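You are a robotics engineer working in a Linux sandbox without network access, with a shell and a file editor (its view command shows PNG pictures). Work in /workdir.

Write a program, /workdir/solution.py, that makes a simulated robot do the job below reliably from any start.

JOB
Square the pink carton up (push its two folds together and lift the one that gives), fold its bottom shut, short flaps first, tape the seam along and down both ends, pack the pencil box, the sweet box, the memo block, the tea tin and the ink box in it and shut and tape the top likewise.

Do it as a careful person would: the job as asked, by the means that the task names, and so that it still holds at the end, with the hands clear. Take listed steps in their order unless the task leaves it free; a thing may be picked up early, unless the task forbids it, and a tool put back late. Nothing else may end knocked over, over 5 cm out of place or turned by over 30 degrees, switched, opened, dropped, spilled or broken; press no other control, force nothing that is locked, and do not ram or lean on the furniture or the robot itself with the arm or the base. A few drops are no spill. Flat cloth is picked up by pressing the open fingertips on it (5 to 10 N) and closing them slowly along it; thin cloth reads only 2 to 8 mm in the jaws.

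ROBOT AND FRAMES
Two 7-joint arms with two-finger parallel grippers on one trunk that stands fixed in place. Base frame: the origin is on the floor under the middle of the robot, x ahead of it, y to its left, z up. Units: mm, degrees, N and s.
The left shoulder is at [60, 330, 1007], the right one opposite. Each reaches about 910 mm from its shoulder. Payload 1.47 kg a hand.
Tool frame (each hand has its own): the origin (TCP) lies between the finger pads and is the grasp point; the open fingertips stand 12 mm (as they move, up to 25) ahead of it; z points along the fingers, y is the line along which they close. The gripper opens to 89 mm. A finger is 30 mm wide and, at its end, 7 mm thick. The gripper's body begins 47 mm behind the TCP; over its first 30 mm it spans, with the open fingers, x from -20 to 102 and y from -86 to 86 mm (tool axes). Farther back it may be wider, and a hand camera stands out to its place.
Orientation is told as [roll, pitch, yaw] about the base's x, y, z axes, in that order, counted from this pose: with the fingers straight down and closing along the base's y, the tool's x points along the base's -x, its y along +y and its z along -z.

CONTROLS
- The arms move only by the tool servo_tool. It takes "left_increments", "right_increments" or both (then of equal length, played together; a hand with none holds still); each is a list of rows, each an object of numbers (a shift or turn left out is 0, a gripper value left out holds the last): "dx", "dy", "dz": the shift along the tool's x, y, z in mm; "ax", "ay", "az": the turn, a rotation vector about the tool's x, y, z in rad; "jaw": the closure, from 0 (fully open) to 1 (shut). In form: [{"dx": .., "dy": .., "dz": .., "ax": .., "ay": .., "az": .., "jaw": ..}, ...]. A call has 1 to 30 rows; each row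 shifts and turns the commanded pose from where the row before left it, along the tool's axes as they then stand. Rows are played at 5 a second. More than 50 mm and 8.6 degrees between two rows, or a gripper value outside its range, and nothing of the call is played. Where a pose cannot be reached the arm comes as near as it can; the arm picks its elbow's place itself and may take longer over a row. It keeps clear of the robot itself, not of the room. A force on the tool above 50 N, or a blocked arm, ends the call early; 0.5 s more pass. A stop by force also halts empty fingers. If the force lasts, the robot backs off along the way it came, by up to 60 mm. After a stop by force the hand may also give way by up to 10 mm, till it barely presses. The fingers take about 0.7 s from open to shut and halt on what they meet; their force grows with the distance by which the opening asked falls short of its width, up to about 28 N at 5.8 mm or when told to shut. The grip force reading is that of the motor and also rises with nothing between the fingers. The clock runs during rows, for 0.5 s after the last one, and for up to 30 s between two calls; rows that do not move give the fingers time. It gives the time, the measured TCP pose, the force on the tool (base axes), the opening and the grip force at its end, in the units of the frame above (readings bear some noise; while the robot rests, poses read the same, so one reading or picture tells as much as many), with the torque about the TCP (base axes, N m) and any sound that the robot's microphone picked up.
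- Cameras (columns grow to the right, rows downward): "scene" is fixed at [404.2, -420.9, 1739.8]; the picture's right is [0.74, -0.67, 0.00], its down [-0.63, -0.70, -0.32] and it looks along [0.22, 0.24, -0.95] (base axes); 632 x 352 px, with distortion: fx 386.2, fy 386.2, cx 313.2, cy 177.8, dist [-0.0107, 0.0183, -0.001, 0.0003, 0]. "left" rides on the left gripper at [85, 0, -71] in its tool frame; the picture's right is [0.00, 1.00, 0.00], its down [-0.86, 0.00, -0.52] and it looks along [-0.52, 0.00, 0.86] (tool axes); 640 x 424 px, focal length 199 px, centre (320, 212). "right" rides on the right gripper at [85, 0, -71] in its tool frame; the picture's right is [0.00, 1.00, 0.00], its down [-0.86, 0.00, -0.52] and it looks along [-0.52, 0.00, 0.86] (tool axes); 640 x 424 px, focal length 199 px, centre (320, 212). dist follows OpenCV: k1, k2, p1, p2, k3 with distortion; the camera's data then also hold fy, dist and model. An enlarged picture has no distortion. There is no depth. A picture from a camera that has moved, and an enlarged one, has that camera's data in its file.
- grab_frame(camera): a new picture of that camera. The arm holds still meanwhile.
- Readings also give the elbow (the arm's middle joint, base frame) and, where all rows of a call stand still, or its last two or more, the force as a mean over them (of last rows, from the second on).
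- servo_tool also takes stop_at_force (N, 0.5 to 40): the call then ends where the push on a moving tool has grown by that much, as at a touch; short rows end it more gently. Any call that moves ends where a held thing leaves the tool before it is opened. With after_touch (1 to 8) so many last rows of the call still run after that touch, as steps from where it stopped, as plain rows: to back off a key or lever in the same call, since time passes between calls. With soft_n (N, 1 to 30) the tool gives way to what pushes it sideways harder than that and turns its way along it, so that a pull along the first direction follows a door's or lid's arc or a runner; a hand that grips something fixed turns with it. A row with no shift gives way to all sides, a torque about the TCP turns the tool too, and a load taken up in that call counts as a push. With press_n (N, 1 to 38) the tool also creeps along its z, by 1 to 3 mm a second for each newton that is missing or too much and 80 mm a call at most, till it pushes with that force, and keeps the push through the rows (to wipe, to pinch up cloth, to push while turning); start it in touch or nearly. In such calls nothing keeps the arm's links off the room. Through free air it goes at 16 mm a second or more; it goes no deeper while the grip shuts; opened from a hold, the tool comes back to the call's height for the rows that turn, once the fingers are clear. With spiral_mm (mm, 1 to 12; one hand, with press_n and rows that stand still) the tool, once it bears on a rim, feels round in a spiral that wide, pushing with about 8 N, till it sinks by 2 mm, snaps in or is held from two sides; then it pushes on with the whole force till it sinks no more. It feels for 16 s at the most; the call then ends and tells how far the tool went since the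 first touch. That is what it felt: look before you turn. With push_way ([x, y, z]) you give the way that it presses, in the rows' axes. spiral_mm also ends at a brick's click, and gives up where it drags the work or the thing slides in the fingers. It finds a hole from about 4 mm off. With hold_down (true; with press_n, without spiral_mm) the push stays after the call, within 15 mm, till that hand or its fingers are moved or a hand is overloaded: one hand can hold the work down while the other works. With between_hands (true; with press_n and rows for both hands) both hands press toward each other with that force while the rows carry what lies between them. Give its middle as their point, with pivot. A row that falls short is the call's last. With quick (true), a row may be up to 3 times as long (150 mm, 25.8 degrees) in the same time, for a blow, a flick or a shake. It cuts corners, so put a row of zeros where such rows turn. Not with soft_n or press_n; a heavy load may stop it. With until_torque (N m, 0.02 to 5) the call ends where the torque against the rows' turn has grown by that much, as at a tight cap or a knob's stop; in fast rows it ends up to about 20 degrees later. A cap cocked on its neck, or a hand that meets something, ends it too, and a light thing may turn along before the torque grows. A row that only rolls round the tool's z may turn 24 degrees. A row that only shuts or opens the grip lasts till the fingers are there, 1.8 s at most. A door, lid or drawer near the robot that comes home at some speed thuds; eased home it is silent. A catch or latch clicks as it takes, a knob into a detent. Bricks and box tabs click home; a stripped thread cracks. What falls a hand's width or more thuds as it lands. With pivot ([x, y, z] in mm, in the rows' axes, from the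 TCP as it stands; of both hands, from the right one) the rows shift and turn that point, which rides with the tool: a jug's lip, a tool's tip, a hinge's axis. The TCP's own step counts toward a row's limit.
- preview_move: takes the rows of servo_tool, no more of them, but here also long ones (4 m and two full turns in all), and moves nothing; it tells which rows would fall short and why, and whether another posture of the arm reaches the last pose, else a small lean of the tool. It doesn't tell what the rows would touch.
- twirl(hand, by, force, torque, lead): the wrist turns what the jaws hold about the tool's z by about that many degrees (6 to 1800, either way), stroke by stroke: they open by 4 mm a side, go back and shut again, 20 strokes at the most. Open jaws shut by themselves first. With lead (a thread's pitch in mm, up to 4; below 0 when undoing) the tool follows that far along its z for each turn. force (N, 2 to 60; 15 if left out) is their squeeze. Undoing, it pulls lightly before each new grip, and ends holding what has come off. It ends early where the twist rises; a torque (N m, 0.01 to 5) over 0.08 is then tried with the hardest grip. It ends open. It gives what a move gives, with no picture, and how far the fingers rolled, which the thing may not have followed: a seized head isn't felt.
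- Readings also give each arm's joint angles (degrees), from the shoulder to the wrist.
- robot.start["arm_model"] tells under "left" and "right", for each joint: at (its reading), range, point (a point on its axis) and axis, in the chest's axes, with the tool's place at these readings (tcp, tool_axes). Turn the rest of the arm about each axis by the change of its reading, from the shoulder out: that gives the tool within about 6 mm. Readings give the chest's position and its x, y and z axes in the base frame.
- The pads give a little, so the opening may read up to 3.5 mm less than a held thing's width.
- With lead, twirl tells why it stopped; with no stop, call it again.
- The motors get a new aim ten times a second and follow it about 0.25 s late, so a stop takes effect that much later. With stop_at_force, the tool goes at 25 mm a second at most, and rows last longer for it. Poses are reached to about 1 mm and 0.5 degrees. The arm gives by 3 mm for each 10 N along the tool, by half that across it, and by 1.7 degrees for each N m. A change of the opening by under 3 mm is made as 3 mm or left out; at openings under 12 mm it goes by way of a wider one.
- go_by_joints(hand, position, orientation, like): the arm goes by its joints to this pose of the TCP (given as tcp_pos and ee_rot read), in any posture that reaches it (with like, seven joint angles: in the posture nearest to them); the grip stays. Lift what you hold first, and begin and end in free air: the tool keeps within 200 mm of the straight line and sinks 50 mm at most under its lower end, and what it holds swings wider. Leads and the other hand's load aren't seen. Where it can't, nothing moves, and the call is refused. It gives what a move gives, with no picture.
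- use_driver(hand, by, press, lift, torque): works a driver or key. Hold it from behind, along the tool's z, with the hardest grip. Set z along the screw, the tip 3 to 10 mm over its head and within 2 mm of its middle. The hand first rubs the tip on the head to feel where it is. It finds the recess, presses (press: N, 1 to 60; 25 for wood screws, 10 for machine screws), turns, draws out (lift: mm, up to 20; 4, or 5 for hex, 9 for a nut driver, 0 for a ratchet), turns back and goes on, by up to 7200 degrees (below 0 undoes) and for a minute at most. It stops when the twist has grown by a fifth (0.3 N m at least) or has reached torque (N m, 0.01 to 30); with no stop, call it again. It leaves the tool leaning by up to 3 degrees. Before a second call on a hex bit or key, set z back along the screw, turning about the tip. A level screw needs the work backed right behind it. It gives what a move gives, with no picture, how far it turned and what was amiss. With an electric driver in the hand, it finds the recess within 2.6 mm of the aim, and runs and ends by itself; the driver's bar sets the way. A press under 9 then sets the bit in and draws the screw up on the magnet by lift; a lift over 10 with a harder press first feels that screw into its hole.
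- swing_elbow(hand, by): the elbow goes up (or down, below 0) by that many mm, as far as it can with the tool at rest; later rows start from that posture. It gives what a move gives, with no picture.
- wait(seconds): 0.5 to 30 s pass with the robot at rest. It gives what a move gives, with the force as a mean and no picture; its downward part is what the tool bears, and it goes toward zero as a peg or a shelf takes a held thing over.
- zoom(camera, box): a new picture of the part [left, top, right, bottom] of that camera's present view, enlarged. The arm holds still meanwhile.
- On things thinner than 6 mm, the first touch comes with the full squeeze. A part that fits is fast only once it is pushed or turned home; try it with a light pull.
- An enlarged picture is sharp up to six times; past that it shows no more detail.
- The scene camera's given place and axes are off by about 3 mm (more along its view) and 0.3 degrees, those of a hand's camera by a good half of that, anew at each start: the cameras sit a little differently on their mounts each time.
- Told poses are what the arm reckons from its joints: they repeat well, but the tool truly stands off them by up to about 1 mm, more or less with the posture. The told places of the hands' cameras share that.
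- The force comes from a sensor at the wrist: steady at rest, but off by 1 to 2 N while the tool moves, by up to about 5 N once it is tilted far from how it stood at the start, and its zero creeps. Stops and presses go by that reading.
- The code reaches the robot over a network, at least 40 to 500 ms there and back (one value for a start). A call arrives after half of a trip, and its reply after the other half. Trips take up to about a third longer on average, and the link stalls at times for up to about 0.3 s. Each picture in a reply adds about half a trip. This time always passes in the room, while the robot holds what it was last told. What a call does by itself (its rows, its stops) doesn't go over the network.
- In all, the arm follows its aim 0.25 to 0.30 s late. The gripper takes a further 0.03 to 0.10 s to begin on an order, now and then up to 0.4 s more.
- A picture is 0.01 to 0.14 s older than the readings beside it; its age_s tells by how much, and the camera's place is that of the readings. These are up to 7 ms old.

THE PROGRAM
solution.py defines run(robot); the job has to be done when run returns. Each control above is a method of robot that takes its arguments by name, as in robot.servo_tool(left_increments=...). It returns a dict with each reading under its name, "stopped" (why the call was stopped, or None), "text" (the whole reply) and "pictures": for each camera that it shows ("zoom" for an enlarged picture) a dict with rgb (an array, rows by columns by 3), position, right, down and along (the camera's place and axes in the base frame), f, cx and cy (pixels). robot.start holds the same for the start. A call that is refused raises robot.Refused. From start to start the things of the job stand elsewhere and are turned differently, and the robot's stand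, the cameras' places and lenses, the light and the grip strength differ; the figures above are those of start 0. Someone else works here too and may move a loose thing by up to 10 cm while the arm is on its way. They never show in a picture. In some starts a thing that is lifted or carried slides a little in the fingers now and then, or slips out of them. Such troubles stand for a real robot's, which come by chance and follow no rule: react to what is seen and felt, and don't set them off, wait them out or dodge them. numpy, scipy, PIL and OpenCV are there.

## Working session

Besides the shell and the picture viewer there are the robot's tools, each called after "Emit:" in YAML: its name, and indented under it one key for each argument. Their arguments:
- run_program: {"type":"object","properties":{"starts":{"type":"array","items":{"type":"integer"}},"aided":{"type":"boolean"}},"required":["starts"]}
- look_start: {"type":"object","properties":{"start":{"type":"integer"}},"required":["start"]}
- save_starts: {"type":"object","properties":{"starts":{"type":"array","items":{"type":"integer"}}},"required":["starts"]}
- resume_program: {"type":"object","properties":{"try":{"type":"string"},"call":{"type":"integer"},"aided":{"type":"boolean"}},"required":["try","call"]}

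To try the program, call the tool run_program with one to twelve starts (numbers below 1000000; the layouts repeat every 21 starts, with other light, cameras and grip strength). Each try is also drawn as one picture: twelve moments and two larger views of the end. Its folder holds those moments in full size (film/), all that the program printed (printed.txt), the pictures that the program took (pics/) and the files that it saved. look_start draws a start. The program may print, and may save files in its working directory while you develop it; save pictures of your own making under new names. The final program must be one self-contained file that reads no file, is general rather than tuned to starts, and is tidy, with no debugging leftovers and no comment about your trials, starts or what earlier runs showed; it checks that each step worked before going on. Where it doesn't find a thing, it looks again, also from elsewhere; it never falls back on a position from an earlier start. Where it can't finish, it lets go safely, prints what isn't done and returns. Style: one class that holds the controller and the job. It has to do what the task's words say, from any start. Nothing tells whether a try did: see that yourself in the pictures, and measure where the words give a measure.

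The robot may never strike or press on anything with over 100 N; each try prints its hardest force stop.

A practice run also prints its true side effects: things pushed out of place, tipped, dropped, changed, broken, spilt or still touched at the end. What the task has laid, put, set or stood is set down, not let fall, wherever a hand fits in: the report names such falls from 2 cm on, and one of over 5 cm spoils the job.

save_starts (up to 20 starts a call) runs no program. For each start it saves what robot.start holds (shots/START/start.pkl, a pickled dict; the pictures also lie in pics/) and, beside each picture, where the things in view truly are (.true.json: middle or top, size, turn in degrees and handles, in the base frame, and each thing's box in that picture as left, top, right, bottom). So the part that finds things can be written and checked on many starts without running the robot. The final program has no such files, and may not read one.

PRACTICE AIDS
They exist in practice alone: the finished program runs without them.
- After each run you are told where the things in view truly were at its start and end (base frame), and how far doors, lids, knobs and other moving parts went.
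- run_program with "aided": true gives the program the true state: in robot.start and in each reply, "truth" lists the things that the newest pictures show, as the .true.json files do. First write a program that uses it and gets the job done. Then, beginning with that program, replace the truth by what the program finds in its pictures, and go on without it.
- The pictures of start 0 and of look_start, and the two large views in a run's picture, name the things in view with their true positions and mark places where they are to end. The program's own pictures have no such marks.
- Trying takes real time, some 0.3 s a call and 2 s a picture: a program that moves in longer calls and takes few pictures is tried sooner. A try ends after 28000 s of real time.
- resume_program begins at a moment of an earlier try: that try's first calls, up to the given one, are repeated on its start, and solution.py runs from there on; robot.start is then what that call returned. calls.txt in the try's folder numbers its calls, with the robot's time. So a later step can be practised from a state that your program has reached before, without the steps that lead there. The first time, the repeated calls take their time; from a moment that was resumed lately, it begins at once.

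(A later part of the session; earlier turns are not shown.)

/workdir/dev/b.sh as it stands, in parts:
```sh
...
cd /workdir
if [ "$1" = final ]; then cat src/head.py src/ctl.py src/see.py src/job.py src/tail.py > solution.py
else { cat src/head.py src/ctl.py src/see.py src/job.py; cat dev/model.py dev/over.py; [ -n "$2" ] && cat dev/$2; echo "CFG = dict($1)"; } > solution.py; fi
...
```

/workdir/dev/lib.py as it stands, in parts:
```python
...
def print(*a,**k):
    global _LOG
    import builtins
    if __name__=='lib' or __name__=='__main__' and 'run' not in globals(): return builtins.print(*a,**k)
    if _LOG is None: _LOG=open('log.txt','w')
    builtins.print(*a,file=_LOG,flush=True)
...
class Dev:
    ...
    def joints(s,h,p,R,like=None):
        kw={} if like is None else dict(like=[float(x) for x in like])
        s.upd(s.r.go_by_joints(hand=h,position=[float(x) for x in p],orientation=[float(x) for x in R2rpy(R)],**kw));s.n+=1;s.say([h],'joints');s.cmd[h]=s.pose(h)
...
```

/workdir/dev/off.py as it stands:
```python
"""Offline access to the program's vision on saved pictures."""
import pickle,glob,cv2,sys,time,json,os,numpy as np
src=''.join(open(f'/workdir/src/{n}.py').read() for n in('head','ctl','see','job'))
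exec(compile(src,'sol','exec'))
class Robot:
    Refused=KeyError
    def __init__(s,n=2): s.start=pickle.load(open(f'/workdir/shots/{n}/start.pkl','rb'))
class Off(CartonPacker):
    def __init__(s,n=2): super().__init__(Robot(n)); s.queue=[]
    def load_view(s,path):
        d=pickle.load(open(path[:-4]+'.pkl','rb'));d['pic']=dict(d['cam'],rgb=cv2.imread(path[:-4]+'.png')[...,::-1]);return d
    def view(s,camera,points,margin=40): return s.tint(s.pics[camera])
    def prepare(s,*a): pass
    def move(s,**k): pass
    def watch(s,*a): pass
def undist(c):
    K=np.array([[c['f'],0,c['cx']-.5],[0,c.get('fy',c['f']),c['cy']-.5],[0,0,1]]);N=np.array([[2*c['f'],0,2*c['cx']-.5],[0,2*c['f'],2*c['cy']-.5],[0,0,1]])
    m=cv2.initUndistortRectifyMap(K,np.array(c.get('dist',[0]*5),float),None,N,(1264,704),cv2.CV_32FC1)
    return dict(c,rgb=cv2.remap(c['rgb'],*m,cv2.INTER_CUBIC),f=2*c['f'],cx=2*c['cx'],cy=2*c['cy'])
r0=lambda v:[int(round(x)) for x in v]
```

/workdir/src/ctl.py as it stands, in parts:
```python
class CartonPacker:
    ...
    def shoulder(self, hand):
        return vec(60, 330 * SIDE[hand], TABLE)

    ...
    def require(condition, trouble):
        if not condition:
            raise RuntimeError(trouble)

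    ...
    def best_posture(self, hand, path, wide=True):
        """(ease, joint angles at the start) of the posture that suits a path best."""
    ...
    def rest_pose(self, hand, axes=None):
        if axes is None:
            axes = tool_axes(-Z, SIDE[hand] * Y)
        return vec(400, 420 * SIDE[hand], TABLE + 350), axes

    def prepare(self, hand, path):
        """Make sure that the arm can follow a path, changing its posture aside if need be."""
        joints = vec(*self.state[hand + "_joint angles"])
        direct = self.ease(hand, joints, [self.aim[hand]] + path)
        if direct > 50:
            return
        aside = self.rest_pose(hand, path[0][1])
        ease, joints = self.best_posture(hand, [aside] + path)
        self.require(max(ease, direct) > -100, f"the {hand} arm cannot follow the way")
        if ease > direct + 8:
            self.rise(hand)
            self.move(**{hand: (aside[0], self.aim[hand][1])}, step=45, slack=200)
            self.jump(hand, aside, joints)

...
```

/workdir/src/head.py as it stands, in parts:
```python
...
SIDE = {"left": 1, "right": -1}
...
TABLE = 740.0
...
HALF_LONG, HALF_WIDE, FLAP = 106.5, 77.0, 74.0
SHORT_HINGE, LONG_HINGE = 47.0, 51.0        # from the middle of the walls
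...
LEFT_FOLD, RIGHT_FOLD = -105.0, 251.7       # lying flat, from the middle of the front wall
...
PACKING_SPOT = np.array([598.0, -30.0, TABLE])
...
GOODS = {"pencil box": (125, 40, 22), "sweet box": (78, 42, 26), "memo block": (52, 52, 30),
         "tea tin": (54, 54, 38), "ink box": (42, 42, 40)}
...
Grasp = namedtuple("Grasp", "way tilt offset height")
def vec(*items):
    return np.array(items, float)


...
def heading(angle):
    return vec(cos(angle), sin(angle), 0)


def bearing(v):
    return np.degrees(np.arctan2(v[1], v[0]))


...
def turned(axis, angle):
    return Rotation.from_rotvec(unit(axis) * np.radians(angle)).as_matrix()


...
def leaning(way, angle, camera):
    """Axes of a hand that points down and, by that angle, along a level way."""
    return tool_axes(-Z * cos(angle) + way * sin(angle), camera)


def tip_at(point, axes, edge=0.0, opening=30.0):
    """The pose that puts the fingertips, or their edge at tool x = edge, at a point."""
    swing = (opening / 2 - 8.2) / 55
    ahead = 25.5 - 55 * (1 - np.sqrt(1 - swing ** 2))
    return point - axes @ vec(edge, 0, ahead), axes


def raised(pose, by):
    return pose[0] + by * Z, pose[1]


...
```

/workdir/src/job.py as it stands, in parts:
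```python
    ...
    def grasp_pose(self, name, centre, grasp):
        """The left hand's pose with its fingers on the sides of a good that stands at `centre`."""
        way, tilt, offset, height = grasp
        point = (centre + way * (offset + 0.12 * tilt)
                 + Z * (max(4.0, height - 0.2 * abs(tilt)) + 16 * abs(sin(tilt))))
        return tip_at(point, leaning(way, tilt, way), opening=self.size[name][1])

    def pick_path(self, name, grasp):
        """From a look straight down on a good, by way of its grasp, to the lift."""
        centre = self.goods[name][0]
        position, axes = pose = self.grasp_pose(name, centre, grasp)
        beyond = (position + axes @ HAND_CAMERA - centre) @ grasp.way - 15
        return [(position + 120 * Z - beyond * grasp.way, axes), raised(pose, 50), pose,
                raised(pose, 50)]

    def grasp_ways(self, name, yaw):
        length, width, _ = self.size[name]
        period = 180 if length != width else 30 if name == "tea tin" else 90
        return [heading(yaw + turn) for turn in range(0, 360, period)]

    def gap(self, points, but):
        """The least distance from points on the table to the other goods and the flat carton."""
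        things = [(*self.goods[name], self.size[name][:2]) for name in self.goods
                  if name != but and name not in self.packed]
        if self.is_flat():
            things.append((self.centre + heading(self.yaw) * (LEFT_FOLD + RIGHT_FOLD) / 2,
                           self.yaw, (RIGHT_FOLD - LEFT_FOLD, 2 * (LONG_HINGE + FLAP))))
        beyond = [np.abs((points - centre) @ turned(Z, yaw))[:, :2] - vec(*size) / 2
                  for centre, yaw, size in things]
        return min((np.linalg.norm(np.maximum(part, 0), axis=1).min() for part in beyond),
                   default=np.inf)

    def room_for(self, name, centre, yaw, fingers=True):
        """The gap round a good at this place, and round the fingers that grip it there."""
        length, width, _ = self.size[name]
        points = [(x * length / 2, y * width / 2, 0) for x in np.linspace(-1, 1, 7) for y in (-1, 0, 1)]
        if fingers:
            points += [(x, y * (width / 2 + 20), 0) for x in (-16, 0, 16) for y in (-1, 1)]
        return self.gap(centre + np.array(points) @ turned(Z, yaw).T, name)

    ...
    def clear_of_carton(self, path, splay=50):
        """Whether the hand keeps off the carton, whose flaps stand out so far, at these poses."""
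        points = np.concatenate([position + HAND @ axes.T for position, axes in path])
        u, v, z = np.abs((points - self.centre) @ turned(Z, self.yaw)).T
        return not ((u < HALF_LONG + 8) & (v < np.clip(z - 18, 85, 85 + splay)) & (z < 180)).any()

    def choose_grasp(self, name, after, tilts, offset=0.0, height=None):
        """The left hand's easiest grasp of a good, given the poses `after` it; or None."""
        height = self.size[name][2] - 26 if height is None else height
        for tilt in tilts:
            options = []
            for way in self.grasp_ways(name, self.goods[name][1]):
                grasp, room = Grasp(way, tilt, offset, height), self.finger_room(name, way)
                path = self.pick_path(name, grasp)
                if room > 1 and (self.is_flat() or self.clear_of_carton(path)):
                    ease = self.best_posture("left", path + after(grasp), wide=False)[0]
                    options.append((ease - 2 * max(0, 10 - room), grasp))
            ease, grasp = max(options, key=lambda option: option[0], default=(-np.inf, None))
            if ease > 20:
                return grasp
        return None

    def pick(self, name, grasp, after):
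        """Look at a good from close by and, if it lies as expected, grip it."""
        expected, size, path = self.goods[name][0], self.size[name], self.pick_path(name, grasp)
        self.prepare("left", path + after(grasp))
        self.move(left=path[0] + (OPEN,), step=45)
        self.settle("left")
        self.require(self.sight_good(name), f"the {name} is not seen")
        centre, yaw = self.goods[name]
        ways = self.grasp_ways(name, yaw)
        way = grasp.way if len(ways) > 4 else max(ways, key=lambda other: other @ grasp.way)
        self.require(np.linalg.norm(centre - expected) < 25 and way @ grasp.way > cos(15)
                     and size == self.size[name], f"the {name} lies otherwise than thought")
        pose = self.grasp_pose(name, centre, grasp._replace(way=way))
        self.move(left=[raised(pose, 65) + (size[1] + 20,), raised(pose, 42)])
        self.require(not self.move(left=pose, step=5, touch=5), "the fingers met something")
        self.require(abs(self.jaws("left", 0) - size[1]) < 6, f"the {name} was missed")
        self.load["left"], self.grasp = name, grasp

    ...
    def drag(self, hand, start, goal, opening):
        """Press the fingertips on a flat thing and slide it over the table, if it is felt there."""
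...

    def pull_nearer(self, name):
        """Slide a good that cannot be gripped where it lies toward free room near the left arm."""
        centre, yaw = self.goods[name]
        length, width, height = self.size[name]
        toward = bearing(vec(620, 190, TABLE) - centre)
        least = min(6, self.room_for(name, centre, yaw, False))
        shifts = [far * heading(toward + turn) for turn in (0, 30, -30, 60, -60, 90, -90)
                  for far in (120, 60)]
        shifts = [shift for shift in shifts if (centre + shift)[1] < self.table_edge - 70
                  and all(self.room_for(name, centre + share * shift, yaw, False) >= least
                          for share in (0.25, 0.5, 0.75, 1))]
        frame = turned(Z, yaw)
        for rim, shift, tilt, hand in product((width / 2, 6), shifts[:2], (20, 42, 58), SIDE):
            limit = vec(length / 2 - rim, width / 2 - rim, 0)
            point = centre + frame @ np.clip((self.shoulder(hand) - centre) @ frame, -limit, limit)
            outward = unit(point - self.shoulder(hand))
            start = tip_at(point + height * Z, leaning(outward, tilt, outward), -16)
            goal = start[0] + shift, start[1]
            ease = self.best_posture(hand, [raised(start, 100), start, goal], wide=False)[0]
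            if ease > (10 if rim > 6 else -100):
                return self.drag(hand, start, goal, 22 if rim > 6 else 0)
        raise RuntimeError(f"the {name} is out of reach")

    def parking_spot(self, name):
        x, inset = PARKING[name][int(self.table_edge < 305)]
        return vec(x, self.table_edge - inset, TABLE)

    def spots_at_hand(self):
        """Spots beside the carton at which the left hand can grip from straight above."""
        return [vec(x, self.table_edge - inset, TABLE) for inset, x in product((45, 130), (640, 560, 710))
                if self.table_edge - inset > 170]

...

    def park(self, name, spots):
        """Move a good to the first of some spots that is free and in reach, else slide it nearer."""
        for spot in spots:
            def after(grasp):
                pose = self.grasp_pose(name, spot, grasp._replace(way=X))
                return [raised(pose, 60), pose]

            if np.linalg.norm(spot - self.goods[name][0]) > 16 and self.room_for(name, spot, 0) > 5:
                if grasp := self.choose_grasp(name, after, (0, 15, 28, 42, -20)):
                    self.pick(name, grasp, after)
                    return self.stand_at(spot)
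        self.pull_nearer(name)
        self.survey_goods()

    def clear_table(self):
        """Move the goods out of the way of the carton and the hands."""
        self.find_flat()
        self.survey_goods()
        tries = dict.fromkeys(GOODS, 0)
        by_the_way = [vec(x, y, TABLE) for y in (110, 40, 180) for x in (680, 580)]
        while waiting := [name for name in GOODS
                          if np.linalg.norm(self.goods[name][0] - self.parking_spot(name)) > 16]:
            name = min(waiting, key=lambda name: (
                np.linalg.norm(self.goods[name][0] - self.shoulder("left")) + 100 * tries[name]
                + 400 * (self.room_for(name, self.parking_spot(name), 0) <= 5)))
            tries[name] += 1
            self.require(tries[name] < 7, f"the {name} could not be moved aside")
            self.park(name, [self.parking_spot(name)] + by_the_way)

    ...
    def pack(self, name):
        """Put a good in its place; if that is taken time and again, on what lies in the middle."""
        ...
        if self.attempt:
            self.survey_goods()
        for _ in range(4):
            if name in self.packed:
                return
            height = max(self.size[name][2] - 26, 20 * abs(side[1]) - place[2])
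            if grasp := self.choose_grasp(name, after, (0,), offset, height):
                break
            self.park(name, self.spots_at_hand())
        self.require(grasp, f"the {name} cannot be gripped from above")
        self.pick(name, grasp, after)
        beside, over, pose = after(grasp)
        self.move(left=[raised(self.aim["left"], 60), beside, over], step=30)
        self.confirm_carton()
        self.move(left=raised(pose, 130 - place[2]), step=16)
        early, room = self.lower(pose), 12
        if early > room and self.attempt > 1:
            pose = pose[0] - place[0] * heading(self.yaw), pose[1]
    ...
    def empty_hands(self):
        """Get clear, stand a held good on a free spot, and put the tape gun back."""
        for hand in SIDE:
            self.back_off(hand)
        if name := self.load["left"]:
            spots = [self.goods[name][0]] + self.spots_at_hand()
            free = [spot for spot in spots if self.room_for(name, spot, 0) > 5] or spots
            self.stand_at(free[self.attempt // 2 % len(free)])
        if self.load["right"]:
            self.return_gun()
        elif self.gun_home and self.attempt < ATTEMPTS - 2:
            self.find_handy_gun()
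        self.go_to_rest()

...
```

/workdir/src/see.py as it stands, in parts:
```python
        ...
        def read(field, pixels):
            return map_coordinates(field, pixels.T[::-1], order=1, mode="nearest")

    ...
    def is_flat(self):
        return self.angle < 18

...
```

```bash
cd /workdir; cat > dev/t_far.py <<'E'
exec(open('/workdir/dev/off.py').read())
s=Off(36); s.angle=90; s.centre=vec(603,-29,TABLE); s.yaw=-3; s.table_edge=250
s.packed=[n for n in GOODS if n!='ink box']; s.goods={'ink box':(vec(893,205,TABLE),0.)}
name='ink box'; spot=s.spots_at_hand()[0]
def after(grasp):
    pose = s.grasp_pose(name, spot, grasp._replace(way=X)); return [raised(pose, 60), pose]
for tilt in (0,15,28,42,-20):
    for way in s.grasp_ways(name,0):
        g=Grasp(way,tilt,0,14); p=s.pick_path(name,g)
        e,j=s.best_posture('left',p+after(g),wide=False)
        aside=s.rest_pose('left',p[0][1]); e2,j2=s.best_posture('left',[aside]+p+after(g))
        e3,j3=s.best_posture('left',[aside]+p+after(g),wide=False)
        print(tilt,r0(way[:2]),r0(p[0][0]),round(max(e,-999)),j is not None and r0(j),'| wide',round(max(e2,-999)),j2 is not None and r0(j2),'| narrow',round(max(e3,-999)))
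print(s.choose_grasp(name,after,(0,15,28,42,-20)))
E
python3 dev/t_far.py
```

```text
0 [1, 0] [823, 205, 898] -999 False | wide -108 [99, -25, -88, 92, 155, -89, -168] | narrow -121
0 [0, 1] [893, 135, 898] -999 False | wide -107 [51, 30, -97, 93, -150, -91, -137] | narrow -111
0 [-1, 0] [963, 205, 898] -999 False | wide -103 [47, 14, -76, 91, -166, -86, -29] | narrow -107
0 [0, -1] [893, 275, 898] -999 False | wide -115 [48, 16, -79, 91, -165, -86, 59] | narrow -121
15 [1, 0] [844, 205, 898] -999 False | wide -112 [-168, 40, 159, 133, -13, 70, -3] | narrow -112
15 [0, 1] [893, 156, 898] -999 False | wide -105 [22, -29, -20, 123, -25, 86, 96] | narrow -105
15 [-1, 0] [942, 205, 898] -999 False | wide -104 [-171, 12, 161, 107, -6, 99, 171] | narrow -115
15 [0, -1] [893, 254, 898] -999 False | wide -102 [-82, 34, 93, 89, 160, -90, 100] | narrow -119
28 [1, 0] [866, 205, 897] -103 [18, 63, -20, 43, 16, 48, 5] | wide -103 [45, -30, -41, 115, 157, -60, -171] | narrow -103
28 [0, 1] [893, 178, 897] -999 False | wide -111 [-2, -27, 4, 126, -26, 82, 96] | narrow -111
28 [-1, 0] [920, 205, 897] -999 False | wide -102 [-43, -1, 32, 97, -5, 112, 168] | narrow -102
28 [0, -1] [893, 232, 897] -999 False | wide -104 [-68, 19, 49, 86, -168, -91, 70] | narrow -118
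42 [1, 0] [892, 205, 894] 32 [23, 63, -26, 55, 25, 25, 0] | wide 41 [-122, 93, 142, 150, -68, 81, 34] | narrow 16
42 [0, 1] [893, 204, 894] -999 False | wide -113 [-47, 8, 65, 107, 133, -88, -61] | narrow -113
42 [-1, 0] [894, 205, 894] -999 False | wide -102 [3, 11, -14, 86, -6, 125, 166] | narrow -102
42 [0, -1] [893, 206, 894] -999 False | wide -104 [-81, 34, 71, 85, -171, -91, 78] | narrow -116
-20 [1, 0] [804, 205, 898] -999 False | wide -108 [-144, 10, 137, 103, -9, 105, -6] | narrow -110
-20 [0, 1] [893, 116, 898] -999 False | wide -105 [-62, 14, 44, 87, -171, -89, -109] | narrow -126
-20 [-1, 0] [982, 205, 898] -999 False | wide -121 [-122, 68, 139, 134, -48, 87, -152] | narrow -125
-20 [0, -1] [893, 294, 898] -999 False | wide -111 [-35, 3, 36, 97, 158, -82, 95] | narrow -127
Grasp(way=array([1., 0., 0.]), tilt=42, offset=0.0, height=14)
```

```bash
cd /workdir; python3 - <<'E'
import re,glob,collections
C=collections.Counter()
for f in sorted(glob.glob('runs/05[3-8]*/joints.txt')):
    L=[l for l in open(f)]
    for i,l in enumerate(L[:-1]):
        m=re.match(r'(\d+) (\w+):(\d+) (\[.*?\]) (\[.*?\]) (\[.*?\]) (\[.*?\])',l)
        if not m or m[2]!='prepare': continue
        n=re.match(r'(\d+) (\w+):(\d+) (\[.*?\]) (\[.*?\])',L[i+1])
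        if n[2] in('prepare','rise'): continue
        p=re.match(r'(\d+) (\w+):(\d+) (\[.*?\]) (\[.*?\])',L[i-1])
        for h,k in(('L',4),('R',5)):
            a,b=eval(p[k]),eval(m[k])
            if max(abs(x-y) for x,y in zip(a,b))>5:
                kind='flip' if b[5]<0 else 'odd' if abs(b[2])>45 or abs(b[4])>60 else 'plain'
                C[(n[2],h,kind)]+=1
for k in sorted(C): print(k,C[k])
E
```

```text
('find_gun', 'R', 'plain') 8
('is_taped', 'R', 'plain') 26
('lay_gun_home', 'R', 'plain') 1
('lead_gun', 'R', 'plain') 4
('let_go', 'L', 'odd') 1
('look_down', 'L', 'flip') 1
('pick', 'L', 'flip') 7
('pick', 'L', 'odd') 2
('pick', 'L', 'plain') 31
('push_aside', 'L', 'plain') 1
('roll_over', 'R', 'flip') 7
('roll_over', 'R', 'odd') 37
('run_tape', 'L', 'plain') 10
('square_up', 'L', 'flip') 8
('square_up', 'L', 'odd') 7
('take_flap', 'R', 'flip') 1
('take_flap', 'R', 'odd') 7
('take_flap', 'R', 'plain') 10
('take_gun', 'R', 'odd') 8
('take_gun', 'R', 'plain') 2
('tilt_offset', 'R', 'plain') 11
('watch', 'L', 'plain') 27
('watch', 'R', 'plain') 9
```

```bash
cd /workdir; cp -r src dev/src_058; python3 - <<'E'
import re
p='src/ctl.py'; s=open(p).read()
s=s.replace('''    def prepare(self, hand, path):
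''','''    def prepare(self, hand, path, plain=False):
''')
s=s.replace('''        ease, joints = self.best_posture(hand, [aside] + path)
        self.require(max''','''        ease, joints = self.best_posture(hand, [aside] + path, wide=not plain)
        if plain and ease < 0:
            ease, joints = self.best_posture(hand, [aside] + path)
        self.require(max''')
open(p,'w').write(s)
p='src/job.py'; s=open(p).read()
a=s.index('    def gap(self'); b=s.index('    def room_for(')
s=s[:a]+'''    def gap(self, points, but):
        """The least distance from points on the table to the other goods and the carton."""
        things = [(*self.goods[name], self.size[name][:2]) for name in self.goods
                  if name != but and name not in self.packed]
        if self.is_flat():
            things.append((self.centre + heading(self.yaw) * (LEFT_FOLD + RIGHT_FOLD) / 2,
                           self.yaw, (RIGHT_FOLD - LEFT_FOLD, 2 * (LONG_HINGE + FLAP))))
        else:
            things.append((self.centre, self.yaw, (2 * HALF_LONG, 2 * HALF_WIDE)))
        beyond = np.concatenate([np.abs((points - centre) @ turned(Z, yaw))[:, :2] - vec(*size) / 2
                                 for centre, yaw, size in things])
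        return (np.linalg.norm(np.maximum(beyond, 0), axis=1) + np.minimum(beyond.max(axis=1), 0)).min()

'''+s[b:]
s=s.replace('''        self.prepare("left", path + after(grasp))
''','''        self.prepare("left", path + after(grasp), plain=True)
''')
a=s.index('    def pull_nearer(self'); b=s.index('    def parking_spot(')
s=s[:a]+'''    def free_shifts(self, name):
        """The shifts that are open to a good; first those toward free room near the left arm."""
        centre, yaw = self.goods[name]
        least = min(6, self.room_for(name, centre, yaw, False) - 1)

        def is_open(shift):
            x, y, _ = centre + shift
            return x > 530 and y < self.table_edge - 40 and all(
                self.room_for(name, centre + share * shift, yaw, False) > least
                for share in np.linspace(0.1, 1, 7))

        def cost(shift):
            return (np.linalg.norm(centre + shift - vec(620, 190, TABLE))
                    + 200 * (self.room_for(name, centre + shift, yaw) < 6))

        shifts = [far * heading(angle) for angle in range(0, 360, 15) for far in (120, 60, 30)]
        return sorted(filter(is_open, shifts), key=cost)

    def slide_good(self, name):
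        """Slide a good that cannot be gripped where it lies."""
        centre, yaw = self.goods[name]
        length, width, height = self.size[name]
        frame, shifts = turned(Z, yaw), self.free_shifts(name)[:2]
        for rim, turn, shift, tilt, hand in product((width / 2, 6), (0, -50), shifts, (20, 42, 58), SIDE):
            limit = vec(length / 2 - rim, width / 2 - rim, 0)
            point = centre + frame @ np.clip((self.shoulder(hand) - centre) @ frame, -limit, limit)
            outward = heading(bearing(point - self.shoulder(hand)) + turn * SIDE[hand])
            start = tip_at(point + height * Z, leaning(outward, tilt, outward), -16)
            goal = start[0] + shift, start[1]
            path = [raised(start, 100), start, goal]
            if (self.clear_of_carton(path)
                    and self.best_posture(hand, path, wide=False)[0] > (10 if rim > 6 else -100)):
                return self.drag(hand, start, goal, 22 if rim > 6 else 0)
        raise RuntimeError(f"the {name} is out of reach")

'''+s[b:]
s=s.replace("self.pull_nearer(name)","self.slide_good(name)")
s=s.replace("else slide it nearer.","else slide it.")
s=s.replace('''            self.park(name, self.spots_at_hand())
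''','''            self.park(name, self.spots_at_hand() if self.attempt % 3 < 2 else [])
''')
s=s.replace('''        """Whether the hand keeps off the carton, whose flaps stand out so far, at these poses."""
''','''        """Whether the hand keeps off the carton, whose flaps stand out so far, at these poses."""
        if self.is_flat():
            return True
''')
s=s.replace("if room > 1 and (self.is_flat() or self.clear_of_carton(path)):","if room > 1 and self.clear_of_carton(path):")
open(p,'w').write(s)
E
grep -n "clear_of_carton\|is_flat\|self.angle" src/*.py | cut -c1-150
```

```text
src/ctl.py:18:        self.centre, self.yaw, self.angle = BOX_SPOT, -90.0, 0.0
src/job.py:27:        if self.is_flat():
src/job.py:49:    def clear_of_carton(self, path, splay=50):
src/job.py:51:        if self.is_flat():
src/job.py:65:                if room > 1 and self.clear_of_carton(path):
src/job.py:143:            if (self.clear_of_carton(path)
src/job.py:261:            self.angle = 31.0
src/job.py:266:        if self.is_flat():
src/job.py:269:            self.look_at_tube(self.angle)
src/job.py:270:        self.require(not self.is_flat(), "the carton did not open")
src/job.py:303:        self.require(self.angle > 70, "the carton does not stay square")
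src/job.py:339:        middle = self.centre + heading(self.yaw) * 75 * cos(self.angle) + HALF_WIDE * Z
src/job.py:494:            if self.clear_of_carton(path, 0) and self.best_posture("right", path, wide=False)[0] > 10:
src/job.py:514:            if self.clear_of_carton(path[:1], 0) and self.best_posture("right", path, wide=False)[0] > 0:
src/see.py:312:    def is_flat(self):
src/see.py:313:        return self.angle < 18
src/see.py:318:        return not self.is_flat() and self.filled(picture, project(picture, self.shape))[row, column]
src/see.py:429:        (self.angle,), _ = self.fit_carton(self.tube_panels, [angle])
src/see.py:430:        self.look_again = partial(self.look_at_tube, self.angle)
```

```bash
cd /workdir; cat > dev/t_moved.py <<'E'
exec(open('/workdir/dev/off.py').read())
class Done(Exception): pass
class M(Off):
    def swing_to(s,*a): pass
    def go_to_rest(s,*a): pass
    def survey_goods(s): pass
    def drag(s,hand,start,goal,opening):
        c,y=s.goods[s.cur]; s.goods[s.cur]=(c+goal[0]-start[0],y); s.ev.append(f"slide{hand[0]}{r0((goal[0]-start[0])[:2])}")
    def pick(s,name,grasp,after):
        if len(after(grasp))==3: raise Done
        s.grasp=grasp
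    def stand_at(s,spot): s.goods[s.cur]=spot,0.; s.ev.append(f"park{r0(spot[:2])}t{s.grasp.tilt}")
rng=np.random.default_rng(int(sys.argv[1]))
for k in range(int(sys.argv[2])):
    s=M(2); s.angle=90; s.centre=PACKING_SPOT; s.yaw=0; s.table_edge=rng.choice([250,310,345,395,445,495]); s.ev=[]
    names=list(GOODS); i=rng.integers(5); s.packed=names[:i]; s.cur=name=names[i]
    s.goods={n:(s.parking_spot(n),0.) for n in GOODS}
    while True:
        c=s.goods[name][0]+rng.uniform(30,100)*heading(rng.uniform(0,360)); y=rng.uniform(-30,30)
        if s.room_for(name,c,y,False)>3 and c[1]<s.table_edge-25 and c[0]>520: break
    s.goods[name]=c,y; t=time.time(); res='FAIL'
    for s.attempt in range(4):
        try: s.pack(name)
        except Done: res='ok'; break
        except RuntimeError as e: s.ev.append(str(e))
    if s.ev or res!='ok': print(res,s.table_edge,name,r0(c[:2]),round(y),*s.ev,f"{time.time()-t:.0f}s",flush=True)
E
(timeout 500 python3 dev/t_moved.py 1 70 > /tmp/a1.txt &  timeout 500 python3 dev/t_moved.py 2 70 > /tmp/a2.txt; wait); cat /tmp/a1.txt /tmp/a2.txt | cut -c1-200
```

```text
FAIL 250 sweet box [533, 109] 2 slidel[58, 16] slidel[30, 0] slidel[-30, 0] slidel[30, 0] the sweet box cannot be gripped from above slidel[-30, 0] slidel[30, 0] slidel[-30, 0] slidel[30, 0] the sweet
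ok 345 tea tin [806, 238] 2 park[640, 300]t15 1s
ok 250 tea tin [859, 136] -9 park[640, 205]t28 1s
FAIL 250 sweet box [586, 145] 14 slidel[21, -21] slidel[-26, 15] slidel[26, -15] slidel[-26, 15] the sweet box cannot be gripped from above slidel[26, -15] slidel[-26, 15] slidel[26, -15] slidel[-26, 
ok 395 sweet box [528, 312] 4 slidel[15, 26] 0s
ok 445 pencil box [811, 367] -29 slidel[31, -116] slidel[-116, -31] 0s
ok 250 tea tin [803, 219] 11 park[640, 205]t15 1s
ok 495 sweet box [523, 408] 26 slidel[8, 29] 0s
ok 310 pencil box [783, 237] -26 slidel[-52, 30] 0s
ok 310 pencil box [812, 214] -21 slidel[-42, 42] 0s
ok 250 ink box [931, 175] 24 slidel[-120, 0] park[640, 205]t15 2s
FAIL 250 pencil box [760, 113] -2 slidel[-120, 0] slidel[-26, 15] slidel[30, 0] slidel[-30, 0] the pencil box cannot be gripped from above slidel[30, 0] slidel[-30, 0] slidel[30, 0] slidel[-30, 0] the
ok 445 sweet box [630, 344] 2 slidel[0, -120] 0s
ok 345 pencil box [792, 273] -29 slidel[-52, 30] 0s
ok 250 ink box [799, 179] 28 park[640, 205]t15 0s
ok 445 pencil box [764, 370] -25 slidel[21, -21] 0s
ok 250 ink box [955, 191] 15 slidel[-120, 0] park[640, 205]t28 3s
ok 445 sweet box [533, 369] 25 slidel[15, 26] 0s
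FAIL 250 ink box [965, 194] -4 the ink box is out of reach the ink box is out of reach the ink box is out of reach the ink box is out of reach 11s
ok 495 sweet box [625, 394] 0 slidel[0, -120] 0s
ok 395 sweet box [545, 315] 28 slidel[0, 30] 0s
ok 395 tea tin [779, 197] 9 park[640, 350]t15 1s
ok 445 pencil box [791, 401] 11 slidel[-60, 0] 0s
ok 345 ink box [624, 151] -18 park[640, 300]t28 0s
FAIL 250 pencil box [676, 151] 17 slidel[-52, -30] slidel[-29, 8] slidel[30, 0] slidel[-30, 0] the pencil box cannot be gripped from above slidel[30, 0] slidel[-30, 0] slidel[30, 0] slidel[-30, 0] the
ok 445 pencil box [812, 359] 13 slidel[31, -116] slidel[-116, -31] 0s
ok 345 sweet box [553, 268] 13 slidel[-8, 29] 0s
ok 250 sweet box [544, 142] 20 park[710, 205]t42 0s
ok 310 pencil box [822, 270] 29 slidel[-60, 0] 0s
ok 495 sweet box [538, 419] -3 slidel[15, 26] 0s
ok 310 ink box [567, 109] -6 slidel[60, 104] 0s
ok 345 pencil box [794, 318] -12 slidel[-52, -30] 0s
ok 345 pencil box [795, 303] -21 slidel[-60, 0] 0s
ok 495 sweet box [556, 420] 14 slidel[-21, 21] 0s
ok 395 pencil box [817, 325] -20 slidel[0, -120] slidel[-104, -60] 0s
ok 310 pencil box [825, 258] -15 slidel[-60, 0] 0s
ok 250 sweet box [592, 133] -9 slidel[-21, 21] park[710, 205]t15 0s
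ok 495 sweet box [530, 422] 23 slidel[15, 26] 0s
ok 345 pencil box [814, 299] -28 slidel[-60, 0] 0s
ok 310 pencil box [801, 209] -19 slidel[-42, 42] 0s
ok 445 pencil box [805, 386] -24 slidel[31, -116] slidel[-85, -85] 0s
ok 345 pencil box [811, 283] 5 slidel[-58, 16] 0s
ok 310 tea tin [675, 155] 9 park[640, 265]t15 0s
ok 345 sweet box [555, 268] 10 slidel[-8, 29] 0s
ok 250 ink box [842, 207] 17 park[640, 205]t28 0s
ok 345 sweet box [520, 270] 3 slidel[26, 15] 0s
ok 395 sweet box [533, 317] 28 slidel[15, 26] 0s
ok 345 sweet box [542, 269] 28 slidel[8, 29] 0s
ok 445 pencil box [799, 390] 20 slidel[-30, 0] 0s
FAIL 250 pencil box [787, 147] -3 slidel[-60, 0] slidel[-58, -16] slidel[-60, 0] slidel[30, 0] the pencil box cannot be gripped from above slidel[-30, 0] slidel[30, 0] slidel[-30, 0] slidel[30, 0] the
ok 310 pencil box [800, 274] -9 slidel[-58, -16] 0s
ok 495 pencil box [780, 456] 17 slidel[-26, -15] 0s
ok 310 sweet box [537, 235] 1 slidel[15, 26] 0s
ok 345 ink box [569, 146] -8 park[640, 300]t-20 0s
FAIL 250 pencil box [807, 153] -9 slidel[-116, -31] slidel[-21, 21] slidel[-58, -16] slidel[30, 0] the pencil box cannot be gripped from above slidel[-30, 0] slidel[30, 0] slidel[-30, 0] slidel[30, 0]
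```

```bash
cd /workdir; python3 - <<'E'
p='src/job.py'; s=open(p).read()
s=s.replace('''    def free_shifts(self, name):
        """The shifts that are open to a good; first those toward free room near the left arm."""
''','''    def free_shifts(self, name, toward):
        """The shifts that are open to a good; first those into free room and toward a point."""
''')
s=s.replace('''            return (np.linalg.norm(centre + shift - vec(620, 190, TABLE))
                    + 200 * (self.room_for(name, centre + shift, yaw) < 6))
''','''            end = centre + shift
            return np.linalg.norm(end - toward) + 200 * (self.room_for(name, end, yaw) < 6)
''')
s=s.replace("def slide_good(self, name):","def slide_good(self, name, toward):").replace("self.free_shifts(name)[:2]","self.free_shifts(name, toward)[:2]")
a=s.index('    def spots_at_hand(self'); b=s.index('    def stand_at(')
s=s[:a]+'''    def free_spots(self, name, spots):
        return [spot for spot in spots if self.room_for(name, spot, 0) > 5]

    def spots_at_hand(self, name):
        """Spots beside the carton at which the left hand can grip a good from straight above."""
        spots = [vec(x, self.table_edge - inset, TABLE) for inset in (45, 130) for x in (640, 560, 710)]
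        return [spot for spot in [self.parking_spot(name)] + spots if spot[0] < 760 and spot[1] > 170]

'''+s[b:]
a=s.index('    def park(self'); b=s.index('    def clear_table(')
s=s[:a]+'''    def park(self, name, spots):
        """Move a good to the first of some spots that is free and in reach, else slide it."""
        spots = [spot for spot in self.free_spots(name, spots)
                 if np.linalg.norm(spot - self.goods[name][0]) > 16]
        for spot in spots if self.attempt % 3 < 2 or self.is_flat() else []:
            def after(grasp):
                pose = self.grasp_pose(name, spot, grasp._replace(way=X))
                return [raised(pose, 60), pose]

            if grasp := self.choose_grasp(name, after, (0, 15, 28, 42, -20)):
                self.pick(name, grasp, after)
                return self.stand_at(spot)
        self.slide_good(name, spots[0] if spots and not self.is_flat() else vec(620, 190, TABLE))
        self.survey_goods()

'''+s[b:]
s=s.replace("self.park(name, self.spots_at_hand() if self.attempt % 3 < 2 else [])","self.park(name, self.spots_at_hand(name))")
s=s.replace('''            spots = [self.goods[name][0]] + self.spots_at_hand()
            free = [spot for spot in spots if self.room_for(name, spot, 0) > 5] or spots
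''','''            spots = [self.goods[name][0]] + self.spots_at_hand(name)
            free = self.free_spots(name, spots) or spots
''')
open(p,'w').write(s)
E
grep -n "spots_at_hand" src/*.py
(timeout 500 python3 dev/t_moved.py 1 150 > /tmp/a1.txt &  timeout 500 python3 dev/t_moved.py 2 150 > /tmp/a2.txt; wait); cat /tmp/a1.txt /tmp/a2.txt | awk '{print $1}' | sort | uniq -c; cat /tmp/a1.txt /tmp/a2.txt | grep -E "FAIL|slide.*slide" | cut -c1-200
```

```text
src/job.py:155:    def spots_at_hand(self, name):
src/job.py:738:            self.park(name, self.spots_at_hand(name))
src/job.py:828:            spots = [self.goods[name][0]] + self.spots_at_hand(name)
      1 FAIL
    110 ok
ok 250 sweet box [586, 145] 14 slidel[-30, 0] slidel[-16, 58] 0s
FAIL 250 ink box [965, 194] -4 the ink box is out of reach the ink box is out of reach the ink box is out of reach the ink box is out of reach 11s
ok 250 pencil box [787, 147] -3 slidel[-60, 0] slidel[0, 60] 0s
ok 250 sweet box [574, 141] 15 slidel[-30, 0] slidel[0, 60] 0s
ok 250 sweet box [597, 132] 6 slidel[-58, 16] slidel[0, 60] 0s
```

```bash
cd /workdir; sed -n '/def bring_flat_carton/,/def splay_long_flaps/p' src/job.py; sed -n '/^    def tape(self/,/^    def pack(/p' src/job.py
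```

```text
    def bring_flat_carton(self):
        """Slide the flat carton to the working place."""
        def fingers(point, yaw):
            return tip_at(point + 105 * heading(yaw) + 9 * Z, tool_axes(-Z, heading(yaw + 90)),
                          opening=OPEN)

        for _ in range(6):
            self.go_to_rest()
            self.find_flat()
            if np.linalg.norm(self.centre - FLAT_SPOT) < 20 and abs(self.yaw + 90) < 7:
                return self.look_at_tube(2)
            self.drag("right", fingers(self.centre, self.yaw), fingers(FLAT_SPOT, -90), OPEN)
        raise RuntimeError("the flat carton could not be brought within reach")

    def fold_pose(self, angle, squeeze, lift, across=0.0):
        """The right fingers at the right fold of the carton, when that is open by `angle`."""
        along = heading(self.yaw)
        point = (self.centre + along * (RIGHT_FOLD - squeeze - 150 * (1 - cos(angle)))
                 + Z * (lift + 150 * (sin(angle) - sin(2))) + across * np.cross(Z, along))
        return tip_at(point, tool_axes(-Z, along), -16, 44)

    def push_folds(self, height):
        """Push the two folds together, and lift the right one from that height over the table."""
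        along, right = heading(self.yaw), self.fold_pose

        def left(squeeze, lift, lean=2):
            point = self.centre + along * (LEFT_FOLD + squeeze) + Z * (lift + 32 * (sin(lean) - sin(2)))
            return tip_at(point, leaning(along, lean, -along), -16, 44)

        self.move(left=[left(-30, 200) + (44,), left(-12, 70), left(-12, 25)],
                  right=[right(2, -30, 200) + (44,), right(2, -12, 70), right(2, -12, 25)])
        self.close_in(left=left(-12, 8), right=right(2, -12, 8))
        self.require(self.move(left=left(-12, -6), step=1.5, touch=2), "the table was not felt")
        low = self.pose("left")[0][2] - left(0, 0)[0][2] + 0.8
        self.require(self.move(right=right(2, -12, -6), step=1.5, touch=2), "the table was not felt")
        high = self.pose("right")[0][2] - right(2, 0, 0)[0][2] + height
        plan = ((2, -8), (2, 8), (4, 12), (4, 26), (7, 25), (10, 22), (15, 16), (22, 11), (32, 8))
        self.move(left=[left(squeeze, low) for _, squeeze in plan],
                  right=[right(angle, squeeze, high - max(0, angle - 15) / 6)
                         for angle, squeeze in plan], step=4)
        if abs(self.force("left") @ along) < 14:
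            # The fold has given way.
            plan = ((45, 4, 2), (55, 3, 2), (66, 2, 10), (77, 2, 18), (87, 2, 24))
            lefts = [left(squeeze + 1, low, lean) for _, squeeze, lean in plan]
            rights = [right(angle, squeeze, high - 3 - angle / 22) for angle, squeeze, _ in plan]
            self.move(left=lefts, right=rights, step=6)
            self.wait(7)
            self.move(left=lefts[::-1] + [left(0, low)] * 2,
                      right=[right(angle, squeeze, high - 6) for angle, squeeze in
                             ((82, 0), (77, 0), (66, 0), (55, 0), (45, -2), (35, -5), (25, -12))],
                      step=8)
            self.angle = 31.0
        self.move(left=[left(-14, low + 2), left(-20, 200)],
                  right=[right(25, -25, high), right(25, -35, 160)], step=20)

    def open_tube(self):
        if self.is_flat():
            self.bring_flat_carton()
            self.push_folds((7.5, 9.5, 6.0)[self.attempt % 3])
            self.look_at_tube(self.angle)
        self.require(not self.is_flat(), "the carton did not open")

    def square_up(self):
        """Pin the lowest flap and bend the carton well past square, so that it stays square."""
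        along = heading(self.yaw)
        across = np.cross(Z, along)
        pinning = leaning(across, 65, Z)

        def pin(back, lift):
            return tip_at(self.centre + 20 * along - back * across + lift * Z, pinning, -16, 35)

        def wall(angle):
            point = (self.centre + along * (105 + 133 * cos(angle)) - 20 * across
                     + Z * (1.5 + 133 * sin(angle)))
            return tip_at(point, tool_axes(-Z, along), -16, 44)

        def fold(angle, squeeze=0, lift=-14):
            return self.fold_pose(angle, squeeze, lift, -20)

        entry = [(self.centre - 190 * along - 230 * across + 260 * Z, pinning), pin(215, 110),
                 pin(180, 35), pin(170, 14), pin(112, 11)]
        self.prepare("left", entry)
        self.move(left=[entry[0] + (35,)] + entry[1:3], right=[fold(20, -25, 150) + (44,), fold(20, -20, 60)])
        self.close_in(left=entry[3:], right=[fold(20, -18, 35), fold(20, -14)])
        self.require(self.move(left=pin(112, -8), step=3, touch=4), "the flap was not felt")
        self.move(left=raised(self.pose("left"), -14))
        self.move(right=[fold(angle) for angle in range(20, 86, 5)]
                  + [wall(angle) for angle in range(95, 136, 5)], step=10)
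        self.wait(8)
        self.move(right=[wall(angle) for angle in range(130, 89, -10)]
                  + [fold(angle, -3) for angle in (80, 70, 60)] + [fold(60, -30, 127)], step=15)
        self.move(left=[pin(112, 13), pin(200, 30), entry[1], entry[0]], step=25)
        self.look_at_tube(90)
        self.require(self.angle > 70, "the carton does not stay square")

    # ---------------------------------------------------------- turning it over

    def roll_over(self, start, goal, ways, half, rolls, swing):
        """Clamp the carton between both hands and roll it about the line between them.

        `start` and `goal` are that line's middle, `ways` its yaws, `swing` its top height.
        """
        def pose(hand, share, gap, height):
            line = heading(ways[0] + (ways[1] - ways[0]) * share)
            out = SIDE[hand] * line
            axes = turned(line, rolls[0] + (rolls[1] - rolls[0]) * share) @ leaning(-out, 60, Z)
            middle = start + (goal - start) * share
            return tip_at(vec(*middle[:2], height) + out * (half + gap), axes, 16, 45)

        top = TABLE + swing
        arc = [(0, start[2] + 20), (0.15, top - 8), (0.3, top), (0.5, top + 2), (0.7, top),
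               (0.85, top - 8), (1, goal[2] + 15), (1, goal[2] + 2)]
        for hand in SIDE:
            self.prepare(hand, [pose(hand, 0, 110, TABLE + 280), pose(hand, 0, 50, start[2])]
                         + [pose(hand, share, 0, height) for share, height in arc]
                         + [pose(hand, 1, 110, TABLE + 280)])
        self.move(**{hand: [pose(hand, 0, 110, TABLE + 280) + (53,), pose(hand, 0, 95, start[2] + 50)]
                     for hand in SIDE})
        self.close_in(**{hand: pose(hand, 0, 25, start[2]) for hand in SIDE})
        self.move(**{hand: pose(hand, 0, -8, start[2]) for hand in SIDE}, step=5)
        squeeze = (self.force("left") - self.force("right")) @ heading(ways[0]) / 2
        self.require(squeeze > 4, "the carton is not between the hands")
        self.move(**{hand: [pose(hand, share, -8, height) for share, height in arc]
                     for hand in SIDE}, step=10, turn=4)
        self.move(**{hand: pose(hand, 1, 6, goal[2] + 2) for hand in SIDE}, step=4)
        self.move(**{hand: [pose(hand, 1, 40, goal[2] + 2), pose(hand, 1, 110, TABLE + 280)]
                     for hand in SIDE})

    def stand_bottom_up(self):
        middle = self.centre + heading(self.yaw) * 75 * cos(self.angle) + HALF_WIDE * Z
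        self.roll_over(middle, BOX_SPOT + ON_FLAPS * Z, (self.yaw + 180, 90), HALF_LONG + 1.5,
                       (-40, 50), 160)
        self.centre, self.yaw = BOX_SPOT, -90.0
        self.look_at_box(ON_FLAPS, 0, 0)

    def tip_on_end(self):
        self.roll_over(self.centre + ON_FLAPS * Z, BOX_SPOT + (HALF_LONG + 1.5) * Z,
                       (self.yaw + 90, 90), HALF_WIDE + 1.5, (-62, 28), 176)
        self.centre, self.yaw = BOX_SPOT, 0.0
        self.look_at_end()

    def stand_upright(self):
        # The hands clamp near the walls' upper edge, so that they stay well over the table.
        start = self.centre + (HALF_LONG + 1.5) * Z - 28 * heading(self.yaw)
        self.roll_over(start, PACKING_SPOT + (ON_BOTTOM + 28) * Z, (self.yaw + 90, 90),
                       HALF_WIDE + 1.5, (-62, 28), 148)
        self.centre, self.yaw = PACKING_SPOT, 0.0
        self.look_at_box(ON_BOTTOM, 0, 0)

    # ------------------------------------------------------------------- flaps

    def sides(self):
        """The way from the carton to the left hand: the normal of its walls that is nearest y."""
        return heading(90 + wrap(self.yaw, 90))

    def stands_at(self, spot, yaw):
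        return np.linalg.norm(self.centre - spot) < 25 and abs(self.yaw - yaw) < 7

    def flap_pose(self, hand, half, hinge, angle, lean, gap=0.0, radius=52.0, face=1):
        """Fingertips on the outer (1) or inner (-1) face of the flap on that hand's side."""
        out = SIDE[hand] * self.sides()
        axes = leaning(-out, lean, out)
        board, normal = Z * cos(angle) - out * sin(angle), out * cos(angle) + Z * sin(angle)
        clear = 1.5 + gap + 16 * abs(axes[:, 0] @ normal)
        point = self.centre + half * out + hinge * Z + radius * board + face * clear * normal
        return tip_at(point, axes)

    def pinch_pose(self, level, centre, yaw):
        """The right fingers on both faces of the long flap on the near or right side."""
        out = heading(yaw - 90)
        board = Z * cos(self.flaps[3]) - out * sin(self.flaps[3])
        point = centre + HALF_WIDE * out + (level + LONG_HINGE) * Z + 54 * board
        return point, tool_axes(-board, np.cross(Z, out))

    def take_flap(self, pose, after=()):
        entry = raised(drawn_back(pose, 60), 40)
        self.prepare("right", [entry, pose, *after])
        self.move(right=[entry + (50,), drawn_back(pose, 60)], step=45)
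        self.close_in(right=pose)
        self.require(1.5 < self.jaws("right", 0) < 8, "the flap was missed")

    def leave_flap(self):
        self.jaws("right", 44)
        clear = drawn_back(self.aim["right"], 60)
        self.move(right=[clear, raised(clear, 40)], step=25)

    def swing_to(self, spot, yaw, level):
        """Slide the carton round by a long flap, unless it stands right already."""
        if self.stands_at(spot, yaw):
            return
        arc = [self.pinch_pose(level, self.centre + (spot - self.centre) * share,
                               self.yaw + (yaw - self.yaw) * share) for share in np.linspace(0, 1, 12)]
        self.go_to_rest(["left"])
        self.take_flap(arc[0], arc + [raised(drawn_back(arc[-1], 60), 40)])
        self.move(right=arc, step=12, turn=5)
        self.leave_flap()
        self.centre, self.yaw = spot, yaw
        self.look_again()
        self.require(self.stands_at(spot, yaw), "the carton did not follow the hand")

    def fold_short_flaps(self, level, splay):
        """Card keeps three fifths of a bend, so the flaps are bent far into the carton."""
        def pose(hand, angle, gap=0, radius=52):
            return self.flap_pose(hand, HALF_LONG, level + SHORT_HINGE, angle,
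                                  np.interp(angle, (100, 150), (25, 10)), gap, radius)

        bend = 157 if level == ON_FLAPS else 152
        self.swing_to(BOX_SPOT, -90.0, level)
        self.move(**{hand: pose(hand, 0, 50, 120) + (18,) for hand in SIDE})
        self.close_in(**{hand: pose(hand, 0, 20) for hand in SIDE})
        self.move(**{hand: [pose(hand, angle) for angle in np.linspace(0, bend, 17)]
                     for hand in SIDE}, step=10)
        self.wait(7)
        self.move(**{hand: [pose(hand, angle) for angle in range(140, 59, -20)]
                     + [pose(hand, 50, 70)] for hand in SIDE}, step=18)
        self.require(self.look_at_box(level, 90, -splay)[::2].min() > 50, "a short flap stands up")

    def fold_long_flaps(self, level, splay):
        """These cannot be bent past shut, so they spring back part of the way till they are taped."""
        def pose(hand, angle, gap=0, radius=50):
            # A flap that leans out is met at its edge, and by the fingers' side.
            radius += np.interp(angle, (-50, -30), (12, 0))
            return self.flap_pose(hand, HALF_WIDE, level + LONG_HINGE, angle,
                                  np.interp(angle, (-30, 0), (45, 30)), gap, radius)

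        self.swing_to(SEAM_SPOT, SEAM_YAW, level)
        self.move(**{hand: raised(pose(hand, -splay, 25), 70) + (44,) for hand in SIDE})
        self.close_in(**{hand: pose(hand, -splay, 25) for hand in SIDE})
        self.move(**{hand: [pose(hand, angle) for angle in np.linspace(-splay, 90, 14)]
                     + [pose(hand, 90, -8)] for hand in SIDE}, step=8)
        self.wait(4)
        self.move(**{hand: [pose(hand, angle) for angle in (80, 65, 50, 35)] + [pose(hand, 35, 50)]
                     for hand in SIDE}, step=12)
        self.require(self.look_at_box(level, 90, 53)[1::2].min() > 40, "a long flap stands up")

    def splay_long_flaps(self):
    def tape(self, level):
        if self.attempt and self.is_taped(level):
            return
        self.grip = GUN_GRIP
        if (not self.stands_at(SEAM_SPOT, SEAM_YAW)
                or self.best_posture("right", self.seam_corners(level))[0] < -20):
            height = max(level, ON_BOTTOM + 28)
            self.roll_over(self.centre + height * Z, SEAM_SPOT + height * Z,
                           (self.yaw + 90, SEAM_YAW + 90), HALF_WIDE + 1.5, (-40, -40), height + 24)
            self.centre, self.yaw = SEAM_SPOT, SEAM_YAW
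            self.look_again()
        self.go_to_rest(["left"])
        self.run_tape(level)
        self.go_to_rest()
        self.require(self.is_taped(level), "the tape does not lie as it should")

    # ----------------------------------------------------------------- packing

    def in_carton(self, u, v, height=0.0):
        return self.centre + turned(Z, self.yaw) @ vec(u, v, height)

    def pack(self, name):
```

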